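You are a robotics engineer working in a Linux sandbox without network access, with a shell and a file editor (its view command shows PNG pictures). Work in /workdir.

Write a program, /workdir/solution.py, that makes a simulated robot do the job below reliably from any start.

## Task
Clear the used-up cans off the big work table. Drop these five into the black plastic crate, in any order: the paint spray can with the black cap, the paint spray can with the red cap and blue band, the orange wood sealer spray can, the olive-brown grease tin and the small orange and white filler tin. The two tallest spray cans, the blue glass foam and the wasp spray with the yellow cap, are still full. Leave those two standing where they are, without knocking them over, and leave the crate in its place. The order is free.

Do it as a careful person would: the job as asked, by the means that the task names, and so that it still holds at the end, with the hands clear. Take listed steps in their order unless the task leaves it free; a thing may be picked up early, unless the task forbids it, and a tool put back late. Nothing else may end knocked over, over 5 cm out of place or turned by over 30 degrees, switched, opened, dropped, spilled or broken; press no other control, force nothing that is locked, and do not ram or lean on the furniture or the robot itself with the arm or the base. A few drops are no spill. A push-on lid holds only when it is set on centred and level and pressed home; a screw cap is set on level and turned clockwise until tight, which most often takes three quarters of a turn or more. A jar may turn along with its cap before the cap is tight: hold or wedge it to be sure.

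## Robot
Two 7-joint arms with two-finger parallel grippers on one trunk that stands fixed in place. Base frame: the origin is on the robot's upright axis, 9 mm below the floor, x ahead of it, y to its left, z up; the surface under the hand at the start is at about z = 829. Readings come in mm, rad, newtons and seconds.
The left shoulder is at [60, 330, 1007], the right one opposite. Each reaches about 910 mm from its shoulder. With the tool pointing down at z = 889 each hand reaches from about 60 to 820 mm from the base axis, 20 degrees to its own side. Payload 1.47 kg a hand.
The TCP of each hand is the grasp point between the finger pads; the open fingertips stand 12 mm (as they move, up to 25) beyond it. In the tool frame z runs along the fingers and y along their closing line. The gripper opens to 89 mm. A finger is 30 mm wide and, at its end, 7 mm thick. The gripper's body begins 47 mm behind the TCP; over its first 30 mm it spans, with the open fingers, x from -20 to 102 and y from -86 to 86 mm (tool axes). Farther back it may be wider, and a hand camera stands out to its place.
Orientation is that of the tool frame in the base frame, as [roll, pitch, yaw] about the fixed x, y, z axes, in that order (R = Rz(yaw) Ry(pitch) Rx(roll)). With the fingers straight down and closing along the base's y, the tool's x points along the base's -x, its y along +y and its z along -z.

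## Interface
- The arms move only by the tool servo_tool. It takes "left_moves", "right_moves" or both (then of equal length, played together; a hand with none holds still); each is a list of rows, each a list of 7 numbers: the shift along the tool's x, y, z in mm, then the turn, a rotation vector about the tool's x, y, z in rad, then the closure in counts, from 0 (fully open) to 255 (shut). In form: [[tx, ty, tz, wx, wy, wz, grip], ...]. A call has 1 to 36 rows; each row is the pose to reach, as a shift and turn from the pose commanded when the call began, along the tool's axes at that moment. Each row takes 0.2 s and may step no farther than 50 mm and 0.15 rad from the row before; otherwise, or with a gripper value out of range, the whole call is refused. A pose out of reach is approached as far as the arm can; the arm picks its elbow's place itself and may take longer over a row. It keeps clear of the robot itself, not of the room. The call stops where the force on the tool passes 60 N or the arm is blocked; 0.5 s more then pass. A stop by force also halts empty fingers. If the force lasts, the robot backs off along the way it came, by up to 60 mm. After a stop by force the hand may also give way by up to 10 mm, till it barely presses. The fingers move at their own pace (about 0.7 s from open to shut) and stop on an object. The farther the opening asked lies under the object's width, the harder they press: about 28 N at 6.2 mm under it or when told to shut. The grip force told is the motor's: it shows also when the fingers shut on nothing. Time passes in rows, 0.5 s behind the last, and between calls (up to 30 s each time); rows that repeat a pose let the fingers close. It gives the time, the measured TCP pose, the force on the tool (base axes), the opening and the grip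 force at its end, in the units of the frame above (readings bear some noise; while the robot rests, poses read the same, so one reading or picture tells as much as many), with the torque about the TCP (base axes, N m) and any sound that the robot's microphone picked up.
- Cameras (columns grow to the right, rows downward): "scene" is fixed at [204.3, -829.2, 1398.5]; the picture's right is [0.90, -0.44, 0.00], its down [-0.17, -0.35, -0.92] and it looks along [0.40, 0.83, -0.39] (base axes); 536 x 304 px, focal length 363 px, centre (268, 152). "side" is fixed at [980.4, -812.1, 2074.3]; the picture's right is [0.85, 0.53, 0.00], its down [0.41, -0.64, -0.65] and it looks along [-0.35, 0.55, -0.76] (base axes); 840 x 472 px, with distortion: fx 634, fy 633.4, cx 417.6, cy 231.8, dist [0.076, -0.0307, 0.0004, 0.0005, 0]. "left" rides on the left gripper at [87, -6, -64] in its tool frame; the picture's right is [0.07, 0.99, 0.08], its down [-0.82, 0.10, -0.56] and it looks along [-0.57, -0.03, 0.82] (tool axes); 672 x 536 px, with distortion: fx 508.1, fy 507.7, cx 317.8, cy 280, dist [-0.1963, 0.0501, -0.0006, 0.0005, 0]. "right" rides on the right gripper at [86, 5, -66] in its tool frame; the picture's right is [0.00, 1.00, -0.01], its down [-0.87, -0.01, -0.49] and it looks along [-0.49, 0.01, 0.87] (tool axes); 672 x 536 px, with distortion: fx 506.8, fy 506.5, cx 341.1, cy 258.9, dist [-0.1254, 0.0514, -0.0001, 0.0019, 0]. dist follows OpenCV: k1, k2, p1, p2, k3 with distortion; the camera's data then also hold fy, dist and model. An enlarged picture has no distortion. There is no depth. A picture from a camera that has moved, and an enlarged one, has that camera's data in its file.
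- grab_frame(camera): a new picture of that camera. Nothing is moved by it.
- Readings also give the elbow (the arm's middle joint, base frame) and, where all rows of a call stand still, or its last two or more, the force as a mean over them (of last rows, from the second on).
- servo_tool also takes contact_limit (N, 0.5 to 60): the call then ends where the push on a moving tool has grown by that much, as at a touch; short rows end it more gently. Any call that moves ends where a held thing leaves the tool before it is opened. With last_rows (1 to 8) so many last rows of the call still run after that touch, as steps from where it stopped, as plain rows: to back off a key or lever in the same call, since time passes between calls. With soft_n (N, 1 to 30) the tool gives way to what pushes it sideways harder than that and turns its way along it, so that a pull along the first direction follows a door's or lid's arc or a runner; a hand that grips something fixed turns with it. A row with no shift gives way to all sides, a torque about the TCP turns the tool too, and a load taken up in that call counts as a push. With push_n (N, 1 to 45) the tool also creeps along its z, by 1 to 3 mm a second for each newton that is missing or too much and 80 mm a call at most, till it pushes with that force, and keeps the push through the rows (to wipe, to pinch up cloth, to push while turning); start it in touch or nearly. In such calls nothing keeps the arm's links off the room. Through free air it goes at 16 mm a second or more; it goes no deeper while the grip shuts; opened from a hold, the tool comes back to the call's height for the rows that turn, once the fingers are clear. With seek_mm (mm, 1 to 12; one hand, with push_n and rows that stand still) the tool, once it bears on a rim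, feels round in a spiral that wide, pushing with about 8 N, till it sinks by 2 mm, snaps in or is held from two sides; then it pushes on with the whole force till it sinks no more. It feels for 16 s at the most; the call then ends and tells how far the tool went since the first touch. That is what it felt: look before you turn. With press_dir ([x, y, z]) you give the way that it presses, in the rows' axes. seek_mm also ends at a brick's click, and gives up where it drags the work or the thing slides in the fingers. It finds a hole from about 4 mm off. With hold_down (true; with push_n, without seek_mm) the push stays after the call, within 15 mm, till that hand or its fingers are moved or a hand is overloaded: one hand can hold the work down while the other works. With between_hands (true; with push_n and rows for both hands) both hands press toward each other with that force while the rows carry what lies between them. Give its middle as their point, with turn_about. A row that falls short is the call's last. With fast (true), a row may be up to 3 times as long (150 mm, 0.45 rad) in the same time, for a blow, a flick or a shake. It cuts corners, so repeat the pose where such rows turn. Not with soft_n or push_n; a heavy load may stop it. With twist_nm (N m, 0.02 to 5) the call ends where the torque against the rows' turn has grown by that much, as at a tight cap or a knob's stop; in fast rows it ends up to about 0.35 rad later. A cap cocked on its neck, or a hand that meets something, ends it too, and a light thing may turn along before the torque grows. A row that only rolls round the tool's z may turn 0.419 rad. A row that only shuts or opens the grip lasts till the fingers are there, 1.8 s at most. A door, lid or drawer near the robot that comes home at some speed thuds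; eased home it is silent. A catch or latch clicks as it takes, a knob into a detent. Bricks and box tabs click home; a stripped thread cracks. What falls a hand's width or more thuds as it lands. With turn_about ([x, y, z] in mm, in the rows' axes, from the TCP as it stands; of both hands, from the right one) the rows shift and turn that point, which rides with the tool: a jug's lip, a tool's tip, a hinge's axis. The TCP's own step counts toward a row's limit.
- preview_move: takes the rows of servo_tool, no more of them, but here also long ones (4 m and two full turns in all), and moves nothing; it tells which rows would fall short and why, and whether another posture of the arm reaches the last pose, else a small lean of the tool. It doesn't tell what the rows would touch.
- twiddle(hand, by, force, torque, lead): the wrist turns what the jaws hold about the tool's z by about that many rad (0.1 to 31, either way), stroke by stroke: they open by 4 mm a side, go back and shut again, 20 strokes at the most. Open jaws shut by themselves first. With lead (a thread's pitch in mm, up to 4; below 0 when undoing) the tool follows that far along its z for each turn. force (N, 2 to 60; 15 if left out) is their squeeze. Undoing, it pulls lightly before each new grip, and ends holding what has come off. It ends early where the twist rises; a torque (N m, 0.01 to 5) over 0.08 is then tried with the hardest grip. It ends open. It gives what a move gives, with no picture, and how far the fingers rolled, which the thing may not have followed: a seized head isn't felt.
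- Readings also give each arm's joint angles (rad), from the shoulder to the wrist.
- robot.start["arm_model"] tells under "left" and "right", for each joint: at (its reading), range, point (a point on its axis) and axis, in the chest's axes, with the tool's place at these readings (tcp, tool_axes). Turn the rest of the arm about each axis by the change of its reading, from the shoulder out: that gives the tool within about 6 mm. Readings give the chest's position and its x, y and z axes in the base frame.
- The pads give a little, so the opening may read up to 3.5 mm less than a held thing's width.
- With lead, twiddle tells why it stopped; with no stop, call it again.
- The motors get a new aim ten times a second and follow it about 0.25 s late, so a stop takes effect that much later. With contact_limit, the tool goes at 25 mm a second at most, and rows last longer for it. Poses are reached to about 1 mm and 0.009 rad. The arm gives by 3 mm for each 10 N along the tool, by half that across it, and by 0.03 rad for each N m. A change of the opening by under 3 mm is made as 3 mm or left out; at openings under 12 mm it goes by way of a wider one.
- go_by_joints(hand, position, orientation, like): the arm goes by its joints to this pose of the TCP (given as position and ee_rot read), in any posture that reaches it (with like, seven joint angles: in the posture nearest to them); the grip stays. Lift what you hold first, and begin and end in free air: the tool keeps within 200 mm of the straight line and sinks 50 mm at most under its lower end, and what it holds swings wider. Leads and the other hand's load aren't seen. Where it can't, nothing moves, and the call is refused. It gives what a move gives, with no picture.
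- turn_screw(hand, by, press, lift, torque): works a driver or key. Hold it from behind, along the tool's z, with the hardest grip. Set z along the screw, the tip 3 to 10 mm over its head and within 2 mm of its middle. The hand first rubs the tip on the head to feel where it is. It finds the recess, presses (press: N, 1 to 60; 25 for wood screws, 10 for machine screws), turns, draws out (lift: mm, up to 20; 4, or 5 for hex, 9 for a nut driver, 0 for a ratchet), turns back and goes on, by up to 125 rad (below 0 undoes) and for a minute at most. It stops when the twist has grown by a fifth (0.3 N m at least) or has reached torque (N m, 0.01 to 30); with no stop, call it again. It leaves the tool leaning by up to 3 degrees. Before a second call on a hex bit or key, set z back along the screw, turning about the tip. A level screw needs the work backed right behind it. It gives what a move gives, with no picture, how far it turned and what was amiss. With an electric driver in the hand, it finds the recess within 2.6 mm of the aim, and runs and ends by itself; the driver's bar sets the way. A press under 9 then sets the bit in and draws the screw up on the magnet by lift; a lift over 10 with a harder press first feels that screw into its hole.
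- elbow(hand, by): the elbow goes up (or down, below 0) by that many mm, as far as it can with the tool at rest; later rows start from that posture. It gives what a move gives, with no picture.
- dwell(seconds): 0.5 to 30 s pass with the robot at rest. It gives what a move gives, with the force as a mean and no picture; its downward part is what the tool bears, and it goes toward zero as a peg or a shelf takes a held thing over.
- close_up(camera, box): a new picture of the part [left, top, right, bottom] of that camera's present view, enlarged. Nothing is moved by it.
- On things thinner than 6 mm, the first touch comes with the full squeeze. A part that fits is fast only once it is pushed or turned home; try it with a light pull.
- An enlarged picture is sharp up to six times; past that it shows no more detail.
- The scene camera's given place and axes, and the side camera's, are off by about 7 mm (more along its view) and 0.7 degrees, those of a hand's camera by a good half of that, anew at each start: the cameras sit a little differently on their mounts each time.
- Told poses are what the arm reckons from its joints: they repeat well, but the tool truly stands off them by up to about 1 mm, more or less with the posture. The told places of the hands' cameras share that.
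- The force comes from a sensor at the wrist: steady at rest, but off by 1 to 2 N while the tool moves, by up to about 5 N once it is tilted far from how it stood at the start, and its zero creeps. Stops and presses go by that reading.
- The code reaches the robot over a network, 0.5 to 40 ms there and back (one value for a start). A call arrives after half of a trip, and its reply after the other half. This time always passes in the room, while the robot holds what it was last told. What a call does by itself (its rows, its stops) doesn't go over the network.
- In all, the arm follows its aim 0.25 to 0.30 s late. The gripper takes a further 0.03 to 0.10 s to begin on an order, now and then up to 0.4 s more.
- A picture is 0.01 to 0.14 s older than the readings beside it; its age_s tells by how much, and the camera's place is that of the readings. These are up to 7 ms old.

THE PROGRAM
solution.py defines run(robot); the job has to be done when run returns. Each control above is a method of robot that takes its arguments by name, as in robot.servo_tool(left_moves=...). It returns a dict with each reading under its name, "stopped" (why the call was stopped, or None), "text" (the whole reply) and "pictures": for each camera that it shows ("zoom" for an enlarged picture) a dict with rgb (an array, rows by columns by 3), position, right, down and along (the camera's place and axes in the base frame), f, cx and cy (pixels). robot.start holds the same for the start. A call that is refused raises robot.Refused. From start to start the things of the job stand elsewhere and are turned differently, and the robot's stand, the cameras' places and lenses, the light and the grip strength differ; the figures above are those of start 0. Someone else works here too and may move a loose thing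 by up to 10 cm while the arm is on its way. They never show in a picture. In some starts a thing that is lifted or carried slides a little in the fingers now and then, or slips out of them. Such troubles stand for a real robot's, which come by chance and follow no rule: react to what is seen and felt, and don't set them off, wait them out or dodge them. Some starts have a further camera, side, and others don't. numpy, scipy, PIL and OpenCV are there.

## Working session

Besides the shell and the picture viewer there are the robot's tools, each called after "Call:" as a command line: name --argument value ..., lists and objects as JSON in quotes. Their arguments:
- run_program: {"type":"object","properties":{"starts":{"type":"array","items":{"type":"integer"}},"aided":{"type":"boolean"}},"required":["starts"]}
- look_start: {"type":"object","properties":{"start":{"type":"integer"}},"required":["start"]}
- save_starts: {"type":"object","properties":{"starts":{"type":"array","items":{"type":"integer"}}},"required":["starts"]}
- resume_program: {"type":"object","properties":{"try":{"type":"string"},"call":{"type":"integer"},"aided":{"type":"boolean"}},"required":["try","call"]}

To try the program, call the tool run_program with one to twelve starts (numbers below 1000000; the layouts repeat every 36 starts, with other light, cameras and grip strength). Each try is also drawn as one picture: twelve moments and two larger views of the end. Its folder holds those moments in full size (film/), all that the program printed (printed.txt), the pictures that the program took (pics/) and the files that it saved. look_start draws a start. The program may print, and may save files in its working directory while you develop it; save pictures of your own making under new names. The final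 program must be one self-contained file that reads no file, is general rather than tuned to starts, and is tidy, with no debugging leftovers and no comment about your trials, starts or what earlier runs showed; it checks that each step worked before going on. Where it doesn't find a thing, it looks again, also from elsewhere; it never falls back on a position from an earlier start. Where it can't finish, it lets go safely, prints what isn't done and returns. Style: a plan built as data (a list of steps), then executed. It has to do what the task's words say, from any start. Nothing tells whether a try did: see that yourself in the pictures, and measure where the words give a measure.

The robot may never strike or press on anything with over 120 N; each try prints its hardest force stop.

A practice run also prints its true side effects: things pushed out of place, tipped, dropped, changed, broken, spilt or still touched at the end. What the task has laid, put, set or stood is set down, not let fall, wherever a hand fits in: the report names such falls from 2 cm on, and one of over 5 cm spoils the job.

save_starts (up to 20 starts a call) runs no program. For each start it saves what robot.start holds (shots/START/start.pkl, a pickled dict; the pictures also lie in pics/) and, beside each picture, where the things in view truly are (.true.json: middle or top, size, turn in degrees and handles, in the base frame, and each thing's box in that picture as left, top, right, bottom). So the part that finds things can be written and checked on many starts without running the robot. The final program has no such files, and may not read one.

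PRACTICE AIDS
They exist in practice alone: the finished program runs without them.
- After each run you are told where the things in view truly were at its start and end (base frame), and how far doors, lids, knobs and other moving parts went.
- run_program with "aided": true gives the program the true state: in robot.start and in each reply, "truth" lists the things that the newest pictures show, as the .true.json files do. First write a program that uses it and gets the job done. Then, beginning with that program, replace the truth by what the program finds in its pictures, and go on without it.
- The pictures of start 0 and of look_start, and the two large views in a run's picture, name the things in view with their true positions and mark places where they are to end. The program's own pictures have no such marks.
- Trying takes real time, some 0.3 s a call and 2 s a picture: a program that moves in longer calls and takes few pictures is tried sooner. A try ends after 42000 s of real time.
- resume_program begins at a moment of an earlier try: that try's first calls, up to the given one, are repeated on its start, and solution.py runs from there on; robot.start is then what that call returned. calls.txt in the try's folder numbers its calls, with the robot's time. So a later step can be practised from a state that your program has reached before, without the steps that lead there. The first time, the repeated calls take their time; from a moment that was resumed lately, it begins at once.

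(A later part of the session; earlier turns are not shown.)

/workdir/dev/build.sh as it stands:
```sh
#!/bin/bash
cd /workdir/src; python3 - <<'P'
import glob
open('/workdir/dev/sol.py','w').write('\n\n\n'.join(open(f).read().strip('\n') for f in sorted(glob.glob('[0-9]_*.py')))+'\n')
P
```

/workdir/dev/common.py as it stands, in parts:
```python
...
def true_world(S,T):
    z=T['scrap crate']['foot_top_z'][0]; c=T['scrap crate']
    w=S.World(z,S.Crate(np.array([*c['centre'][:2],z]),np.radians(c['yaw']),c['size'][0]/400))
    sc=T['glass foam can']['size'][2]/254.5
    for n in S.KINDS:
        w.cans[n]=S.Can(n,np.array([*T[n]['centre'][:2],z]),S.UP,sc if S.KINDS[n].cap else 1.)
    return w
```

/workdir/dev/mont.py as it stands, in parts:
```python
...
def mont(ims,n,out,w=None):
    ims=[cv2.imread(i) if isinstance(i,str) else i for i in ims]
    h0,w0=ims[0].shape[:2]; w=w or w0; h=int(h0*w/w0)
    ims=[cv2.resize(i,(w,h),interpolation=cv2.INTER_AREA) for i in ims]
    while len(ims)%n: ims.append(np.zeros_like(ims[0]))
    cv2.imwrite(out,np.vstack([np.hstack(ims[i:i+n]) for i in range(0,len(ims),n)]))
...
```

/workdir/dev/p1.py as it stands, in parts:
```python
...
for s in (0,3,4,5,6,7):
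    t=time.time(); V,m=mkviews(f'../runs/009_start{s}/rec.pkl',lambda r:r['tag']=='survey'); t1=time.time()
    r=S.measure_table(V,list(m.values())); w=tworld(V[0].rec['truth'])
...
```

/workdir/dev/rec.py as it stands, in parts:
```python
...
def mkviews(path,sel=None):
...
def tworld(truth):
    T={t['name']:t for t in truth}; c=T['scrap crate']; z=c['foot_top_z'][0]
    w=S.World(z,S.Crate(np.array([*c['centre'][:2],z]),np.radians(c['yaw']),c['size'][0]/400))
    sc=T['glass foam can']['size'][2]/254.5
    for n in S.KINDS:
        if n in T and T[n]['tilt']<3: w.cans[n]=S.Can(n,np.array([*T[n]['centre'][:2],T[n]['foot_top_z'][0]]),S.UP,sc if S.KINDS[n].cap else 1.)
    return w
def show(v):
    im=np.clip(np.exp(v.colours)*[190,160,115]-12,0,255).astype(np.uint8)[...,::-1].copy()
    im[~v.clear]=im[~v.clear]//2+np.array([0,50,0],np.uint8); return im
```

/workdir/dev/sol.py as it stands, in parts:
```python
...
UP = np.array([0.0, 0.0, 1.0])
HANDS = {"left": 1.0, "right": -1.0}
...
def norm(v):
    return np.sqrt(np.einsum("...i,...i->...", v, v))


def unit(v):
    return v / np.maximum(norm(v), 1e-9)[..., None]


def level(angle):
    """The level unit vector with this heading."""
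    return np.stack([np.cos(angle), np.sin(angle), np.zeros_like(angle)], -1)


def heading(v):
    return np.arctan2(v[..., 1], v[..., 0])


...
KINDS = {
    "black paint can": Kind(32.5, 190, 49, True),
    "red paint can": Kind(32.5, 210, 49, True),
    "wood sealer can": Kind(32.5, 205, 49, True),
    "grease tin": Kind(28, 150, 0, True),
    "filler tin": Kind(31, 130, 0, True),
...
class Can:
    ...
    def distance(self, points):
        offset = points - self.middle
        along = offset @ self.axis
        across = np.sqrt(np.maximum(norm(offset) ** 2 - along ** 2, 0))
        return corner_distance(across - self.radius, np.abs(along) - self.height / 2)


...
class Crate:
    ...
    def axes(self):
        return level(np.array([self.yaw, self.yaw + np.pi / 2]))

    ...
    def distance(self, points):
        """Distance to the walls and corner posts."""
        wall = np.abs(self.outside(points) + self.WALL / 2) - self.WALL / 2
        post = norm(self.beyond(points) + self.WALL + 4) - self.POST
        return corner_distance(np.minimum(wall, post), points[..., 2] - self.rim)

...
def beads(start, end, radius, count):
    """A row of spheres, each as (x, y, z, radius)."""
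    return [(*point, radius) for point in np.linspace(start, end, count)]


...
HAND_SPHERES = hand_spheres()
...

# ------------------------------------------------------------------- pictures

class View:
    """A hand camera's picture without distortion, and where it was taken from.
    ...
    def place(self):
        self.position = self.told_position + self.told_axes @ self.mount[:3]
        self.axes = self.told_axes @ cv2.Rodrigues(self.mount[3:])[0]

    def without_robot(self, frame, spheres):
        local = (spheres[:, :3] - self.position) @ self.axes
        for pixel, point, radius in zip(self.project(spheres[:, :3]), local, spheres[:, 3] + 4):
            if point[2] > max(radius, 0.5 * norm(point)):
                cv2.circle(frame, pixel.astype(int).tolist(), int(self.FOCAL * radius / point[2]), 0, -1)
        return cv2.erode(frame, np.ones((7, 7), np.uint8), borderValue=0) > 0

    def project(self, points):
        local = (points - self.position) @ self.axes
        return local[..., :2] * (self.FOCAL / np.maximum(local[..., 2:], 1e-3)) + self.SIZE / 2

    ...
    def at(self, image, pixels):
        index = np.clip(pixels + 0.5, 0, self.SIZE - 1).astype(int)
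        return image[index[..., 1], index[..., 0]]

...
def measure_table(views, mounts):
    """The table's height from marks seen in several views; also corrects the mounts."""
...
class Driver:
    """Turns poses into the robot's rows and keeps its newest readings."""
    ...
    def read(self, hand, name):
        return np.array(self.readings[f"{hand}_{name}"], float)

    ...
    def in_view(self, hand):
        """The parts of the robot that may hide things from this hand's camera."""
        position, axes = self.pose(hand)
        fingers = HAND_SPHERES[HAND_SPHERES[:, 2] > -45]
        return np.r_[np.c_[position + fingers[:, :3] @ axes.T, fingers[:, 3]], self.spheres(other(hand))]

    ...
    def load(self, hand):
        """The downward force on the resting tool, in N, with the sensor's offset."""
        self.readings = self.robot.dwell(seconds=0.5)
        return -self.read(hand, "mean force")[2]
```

View /workdir/dev/v.png

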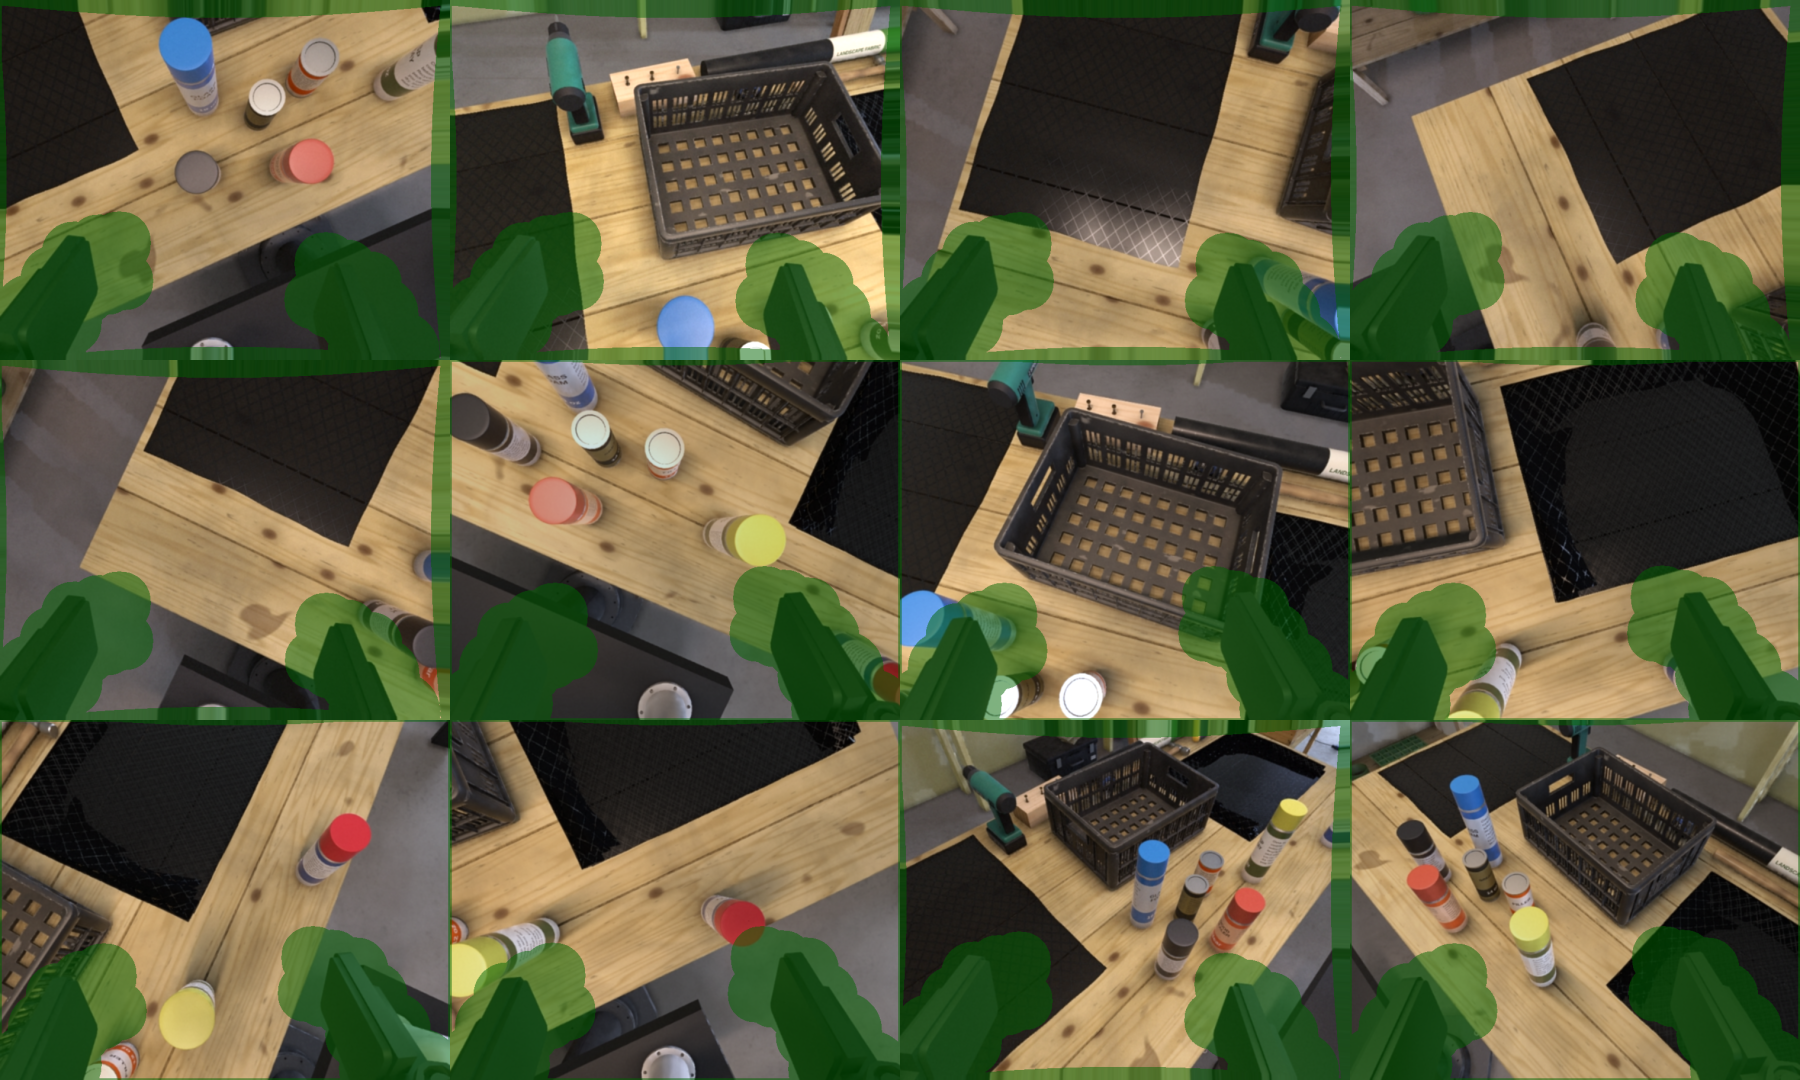

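```bash
cd /workdir && python3 - <<'E'
p='/workdir/src/5_drive.py'; s=open(p).read()
s=s.replace("fingers = HAND_SPHERES[HAND_SPHERES[:, 2] > -45]","fingers = np.array([bead for x in (-11, 0, 11) for y in (-50, 50)\n                            for bead in beads((x, y, 8), (x, y, -40), 8, 8)])")
open(p,'w').write(s)
p='/workdir/src/3_a_views.py'; s=open(p).read()
s=s.replace("spheres[:, 3] + 4)","spheres[:, 3])")
open(p,'w').write(s)
E
dev/build.sh; cd dev; cat > p2.py <<'E'
from rec import *; from mont import mont; import time
from sol import *
prof={n:[] for n in KINDS}; tops={n:[] for n in KINDS}; orth=[]
for s in (0,3,4,5,6,7):
    V,m=mkviews(f'../runs/009_start{s}/rec.pkl'); S.measure_table(V[:12],list(m.values()))
    for v in V:
        v.place()
        try: w=tworld(v.rec['truth'])
        except KeyError: continue
        for n,c in w.cans.items():
            if abs(c.foot[2]-w.table)>2: continue
            d=v.position-c.middle; el=np.degrees(np.arcsin(unit(d)[2]))
            def vis(P):
                rays=P[:,None]+np.linspace(0,1,60)[:,None]*(v.position-P)[:,None]
                return v.at(v.clear,v.project(P))&(w.distance(rays,n).min(1)>2)
            P=c.top+.45*c.radius*level(np.arange(6.)); 
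            if vis(P).all(): tops[n].append(v.at(v.colours,v.project(P)).mean(0))
            if el>65: continue
            z=np.arange(0,KINDS[n].height)*c.scale
            P=c.foot+z[:,None,None]*UP+c.radius*level(heading(d)+np.linspace(-.6,.6,9))
            col=v.at(v.colours,v.project(P)).mean(1); col[~vis(P[:,4])]=np.nan
            if np.isfinite(col).mean()>.6: prof[n].append(col)
    w=tworld(V[0].rec['truth']); cr=w.crate
    for zz in (cr.floor,cr.rim):
        u,vv=np.meshgrid(np.arange(-220,220,.8),np.arange(-170,170,.8))
        P=cr.foot+cr.scale*(u[...,None]*cr.axes[0]+vv[...,None]*cr.axes[1]); P[...,2]=zz
        mm=V[6].project(P).astype(np.float32); o=cv2.remap(show(V[6]),mm[...,0],mm[...,1],1); o=(255*(o/255.)**.6).astype(np.uint8)
        cv2.rectangle(o,(25,25),(525,400),(0,0,255),1); orth.append(o)
pickle.dump((prof,tops),open('prof.pkl','wb'))
im=[]
for n in KINDS:
    p=np.array(prof[n]); p=np.pad(p,((0,3),(0,280-p.shape[1]),(0,0)),constant_values=np.nan)
    im.append(np.nan_to_num(np.clip(np.exp(p)*[190,160,115]-12,0,255)).astype(np.uint8).transpose(1,0,2)[::-1,:,::-1])
im=np.hstack(im); im=cv2.resize(im,(1500,840),interpolation=0)
for z in range(0,280,20): cv2.putText(im,str(z),(0,840-3*z),0,.4,(0,255,0))
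cv2.imwrite('v.png',im); mont(orth[::2][:3]+orth[1::2][:3],3,'v2.png')
E
python3 p2.py
```

```text
(no output)
```

View /workdir/dev/v.png

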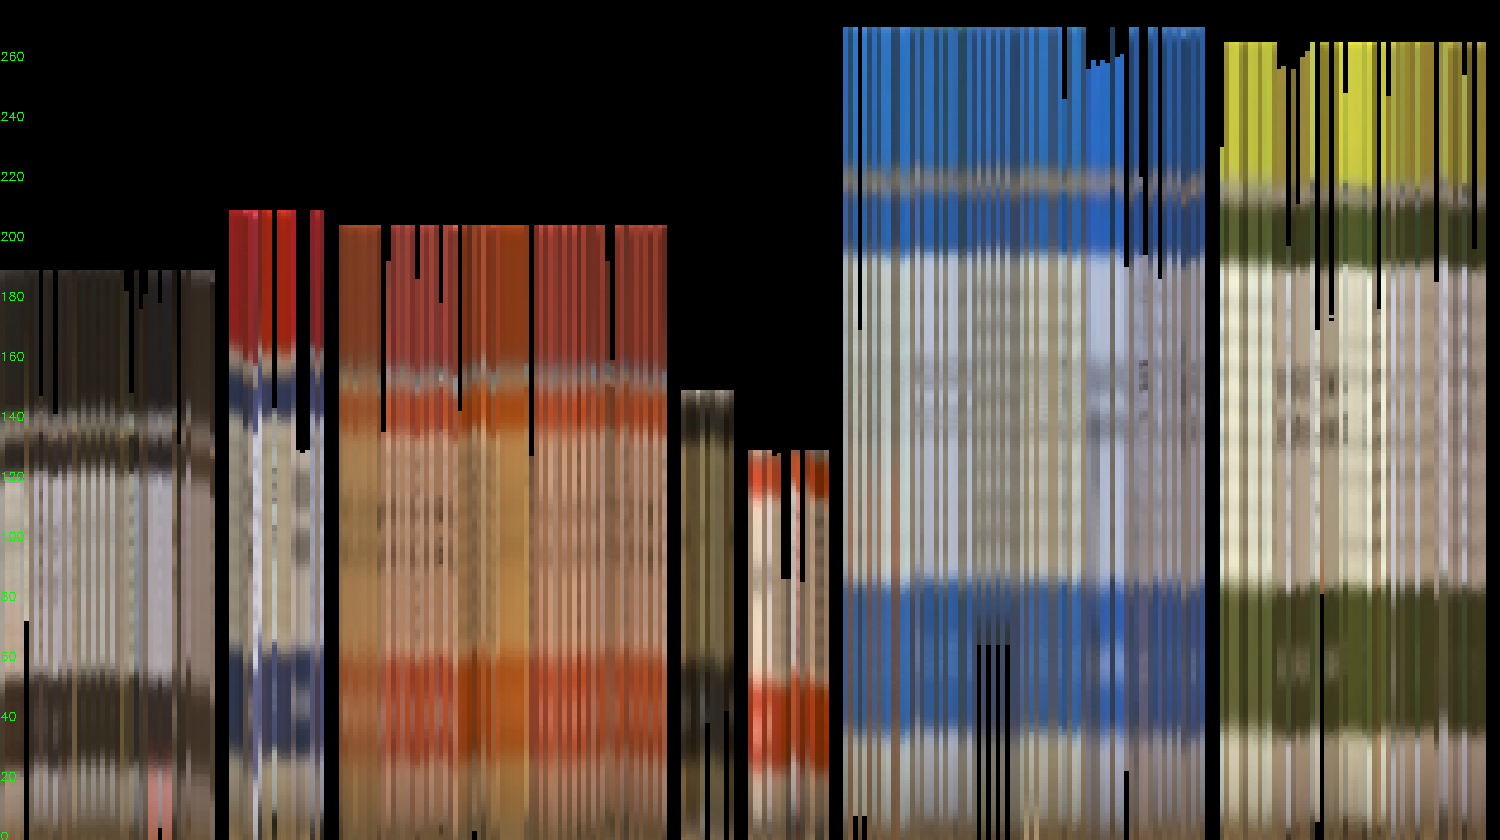

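View /workdir/dev/v2.png

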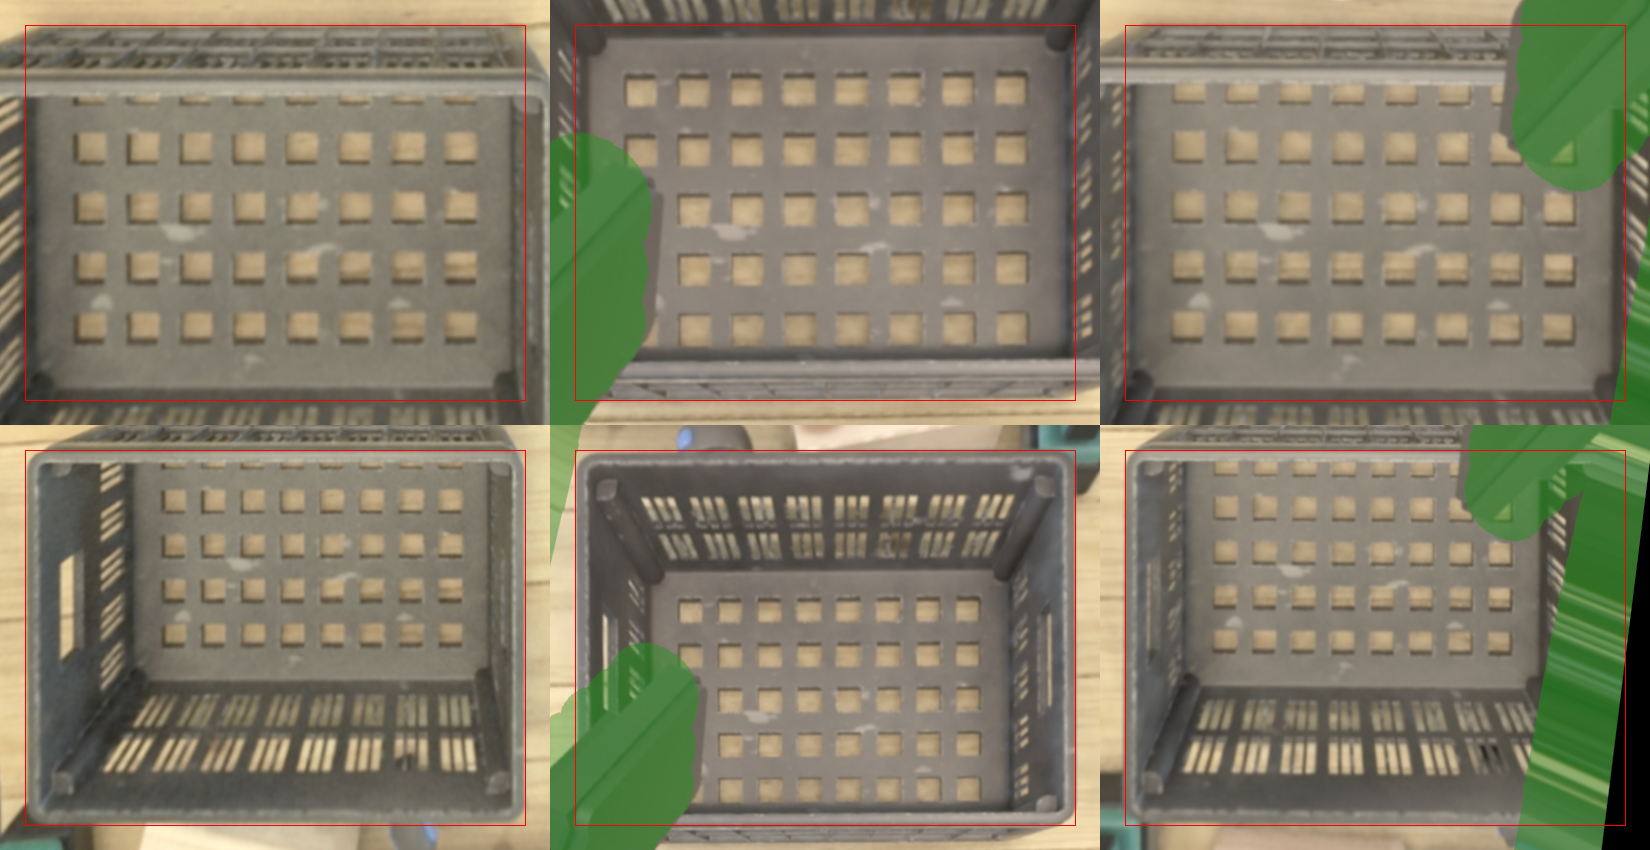

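```bash
cd /workdir && sed -i 's/for x in (-11, 0, 11) for y in (-50, 50)/for x in (-12, 0, 12) for y in (-48, 48)/; s/beads((x, y, 8), (x, y, -40), 8, 8)/beads((x, y, 7), (x, y, -40), 9, 8)/' src/5_drive.py && dev/build.sh && cd dev && cat > p3.py <<'E'
from rec import *; from common import *
from sol import *
np.set_printoptions(precision=2,suppress=True,linewidth=150)
Z={(n,z):[] for n in KINDS for z in('top','cap','band','label')}
M=np.array([[1/3,1/3,1/3],[1,-1,0],[0,1,-1]])
def add(v,w):
    for n,c in w.cans.items():
        if abs(c.foot[2]-w.table)>15: continue
        d=v.position-c.middle; el=np.degrees(np.arcsin(unit(d)[2]))
        def put(z,P):
            rays=P[:,None]+np.linspace(0,1,60)[:,None]*(v.position-P)[:,None]
            if (v.at(v.clear,v.project(P))&(w.distance(rays,n).min(1)>6)).all(): Z[n,z].extend(v.at(v.colours,v.project(P))@M.T)
        put('top',c.top+.45*c.radius*level(np.arange(6.)))
        if el>62: continue
        body=c.height-c.cap
        for z,h in (('cap',c.height-c.cap/2),('band',.28*body),('label',.47*body),('label',.8*body)):
            if z!='cap' or c.cap: put(z,c.foot+h*UP+c.radius*level(heading(d)+np.linspace(-.9,.9,6)))
for s in (0,3,4,5,6,7):
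    V,m=mkviews(f'../runs/009_start{s}/rec.pkl',lambda r:r['tag'][:4] not in('home','carr')); S.measure_table(V[:12],list(m.values()))
    for v in V:
        v.place()
        try: add(v,tworld(v.rec['truth']))
        except KeyError: continue
for s in range(26):
    d,T=load(s); dr=Driver(type('R',(),{'start':d}))
    for h in HANDS: add(View(d['pictures'][h],np.zeros(6),dr.in_view(h)),true_world(S,T))
for k,x in Z.items():
    if x: print(k,len(x)//6,*np.percentile(x,[5,50,95],axis=0).T)
prof,tops=pickle.load(open('prof.pkl','rb'))
for n in KINDS:
    p=np.nanmean(np.array(prof[n]),0); g=norm(p[2:]-p[:-2]); body=KINDS[n].height-KINDS[n].cap
    print(n,body,[(i+1,round((i+1)/body,3)) for i in range(2,len(g)-2) if g[i]>.08 and g[i]==g[max(i-3,0):i+4].max()])
E
python3 p3.py
```

```text
('black paint can', 'top') 50 [-1.01 -0.74 -0.04] [-0.16 -0.11 -0.06] [-0.33 -0.26 -0.19]
('black paint can', 'cap') 24 [-1.42 -1.16 -0.82] [-0.12 -0.04  0.02] [-0.3  -0.17 -0.07]
('black paint can', 'band') 30 [-1.04 -0.75 -0.05] [-0.1  -0.01  0.03] [-0.25 -0.13 -0.02]
('black paint can', 'label') 57 [-0.22  0.01  0.27] [-0.15 -0.1  -0.02] [-0.36 -0.27 -0.15]
('red paint can', 'top') 41 [-0.51 -0.32  0.07] [0.49 0.93 1.24] [-0.58 -0.3  -0.16]
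('red paint can', 'cap') 20 [-0.9  -0.74 -0.33] [0.43 0.96 1.21] [-0.57 -0.29  0.1 ]
('red paint can', 'band') 30 [-0.9  -0.55 -0.04] [-0.31 -0.14 -0.04] [-0.68 -0.49 -0.18]
('red paint can', 'label') 54 [-0.36  0.02  0.31] [-0.19 -0.1  -0.05] [-0.39 -0.25 -0.14]
('wood sealer can', 'top') 67 [-0.35 -0.2   0.07] [0.3  0.61 0.76] [-0.25 -0.07  0.33]
('wood sealer can', 'cap') 43 [-0.88 -0.69 -0.39] [0.34 0.57 0.69] [-0.21 -0.05  0.26]
('wood sealer can', 'band') 57 [-0.77 -0.49 -0.11] [0.1  0.47 0.66] [-0.13  0.14  0.59]
('wood sealer can', 'label') 107 [-0.4  -0.17  0.05] [0.03 0.1  0.18] [-0.15 -0.03  0.16]
('grease tin', 'top') 75 [-0.24  0.08  0.65] [-0.22 -0.12 -0.09] [-0.32 -0.24 -0.17]
('grease tin', 'band') 35 [-1.37 -1.11 -0.32] [-0.12 -0.04  0.04] [-0.25 -0.11  0.03]
('grease tin', 'label') 74 [-0.95 -0.63 -0.21] [-0.08 -0.01  0.05] [-0.05  0.06  0.17]
('filler tin', 'top') 68 [-0.2   0.2   0.64] [-0.23 -0.13 -0.08] [-0.38 -0.24 -0.17]
('filler tin', 'band') 27 [-0.98 -0.64  0.03] [0.02 0.66 0.81] [-0.19  0.16  0.88]
('filler tin', 'label') 53 [-0.36 -0.04  0.32] [-0.12 -0.01  0.23] [-0.28 -0.14 -0.  ]
('glass foam can', 'top') 41 [-0.2  -0.08  0.13] [-0.89 -0.81 -0.46] [-0.78 -0.69 -0.55]
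('glass foam can', 'cap') 29 [-0.76 -0.53 -0.2 ] [-0.95 -0.73 -0.43] [-0.86 -0.74 -0.56]
('glass foam can', 'band') 47 [-0.66 -0.42 -0.07] [-0.61 -0.31 -0.09] [-0.79 -0.59 -0.34]
('glass foam can', 'label') 85 [-0.26 -0.    0.29] [-0.23 -0.15 -0.07] [-0.43 -0.29 -0.16]
('wasp spray can', 'top') 38 [0.1  0.21 0.32] [-0.15 -0.12 -0.08] [0.22 0.5  0.78]
('wasp spray can', 'cap') 27 [-0.48 -0.28  0.07] [-0.21 -0.13 -0.06] [0.37 0.57 0.74]
('wasp spray can', 'band') 57 [-0.93 -0.73 -0.23] [-0.24 -0.12 -0.03] [-0.11  0.14  0.29]
('wasp spray can', 'label') 96 [-0.16  0.1   0.41] [-0.19 -0.1  -0.04] [-0.35 -0.21 -0.1 ]
black paint can 141 [(4, 0.028), (24, 0.17), (54, 0.383), (122, 0.865), (133, 0.943), (142, 1.007)]
red paint can 161 [(8, 0.05), (28, 0.174), (62, 0.385), (141, 0.876), (154, 0.957), (164, 1.019)]
wood sealer can 156 [(27, 0.173), (60, 0.385), (136, 0.872), (148, 0.949), (158, 1.013)]
grease tin 150 [(26, 0.173), (37, 0.247), (43, 0.287), (48, 0.32), (59, 0.393), (133, 0.887), (145, 0.967)]
filler tin 130 [(7, 0.054), (25, 0.192), (50, 0.385), (115, 0.885), (126, 0.969)]
glass foam can 222 [(6, 0.027), (37, 0.167), (84, 0.378), (160, 0.721), (195, 0.878), (215, 0.968), (223, 1.005)]
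wasp spray can 217 [(6, 0.028), (36, 0.166), (83, 0.382), (130, 0.599), (157, 0.724), (191, 0.88), (211, 0.972), (219, 1.009)]
```

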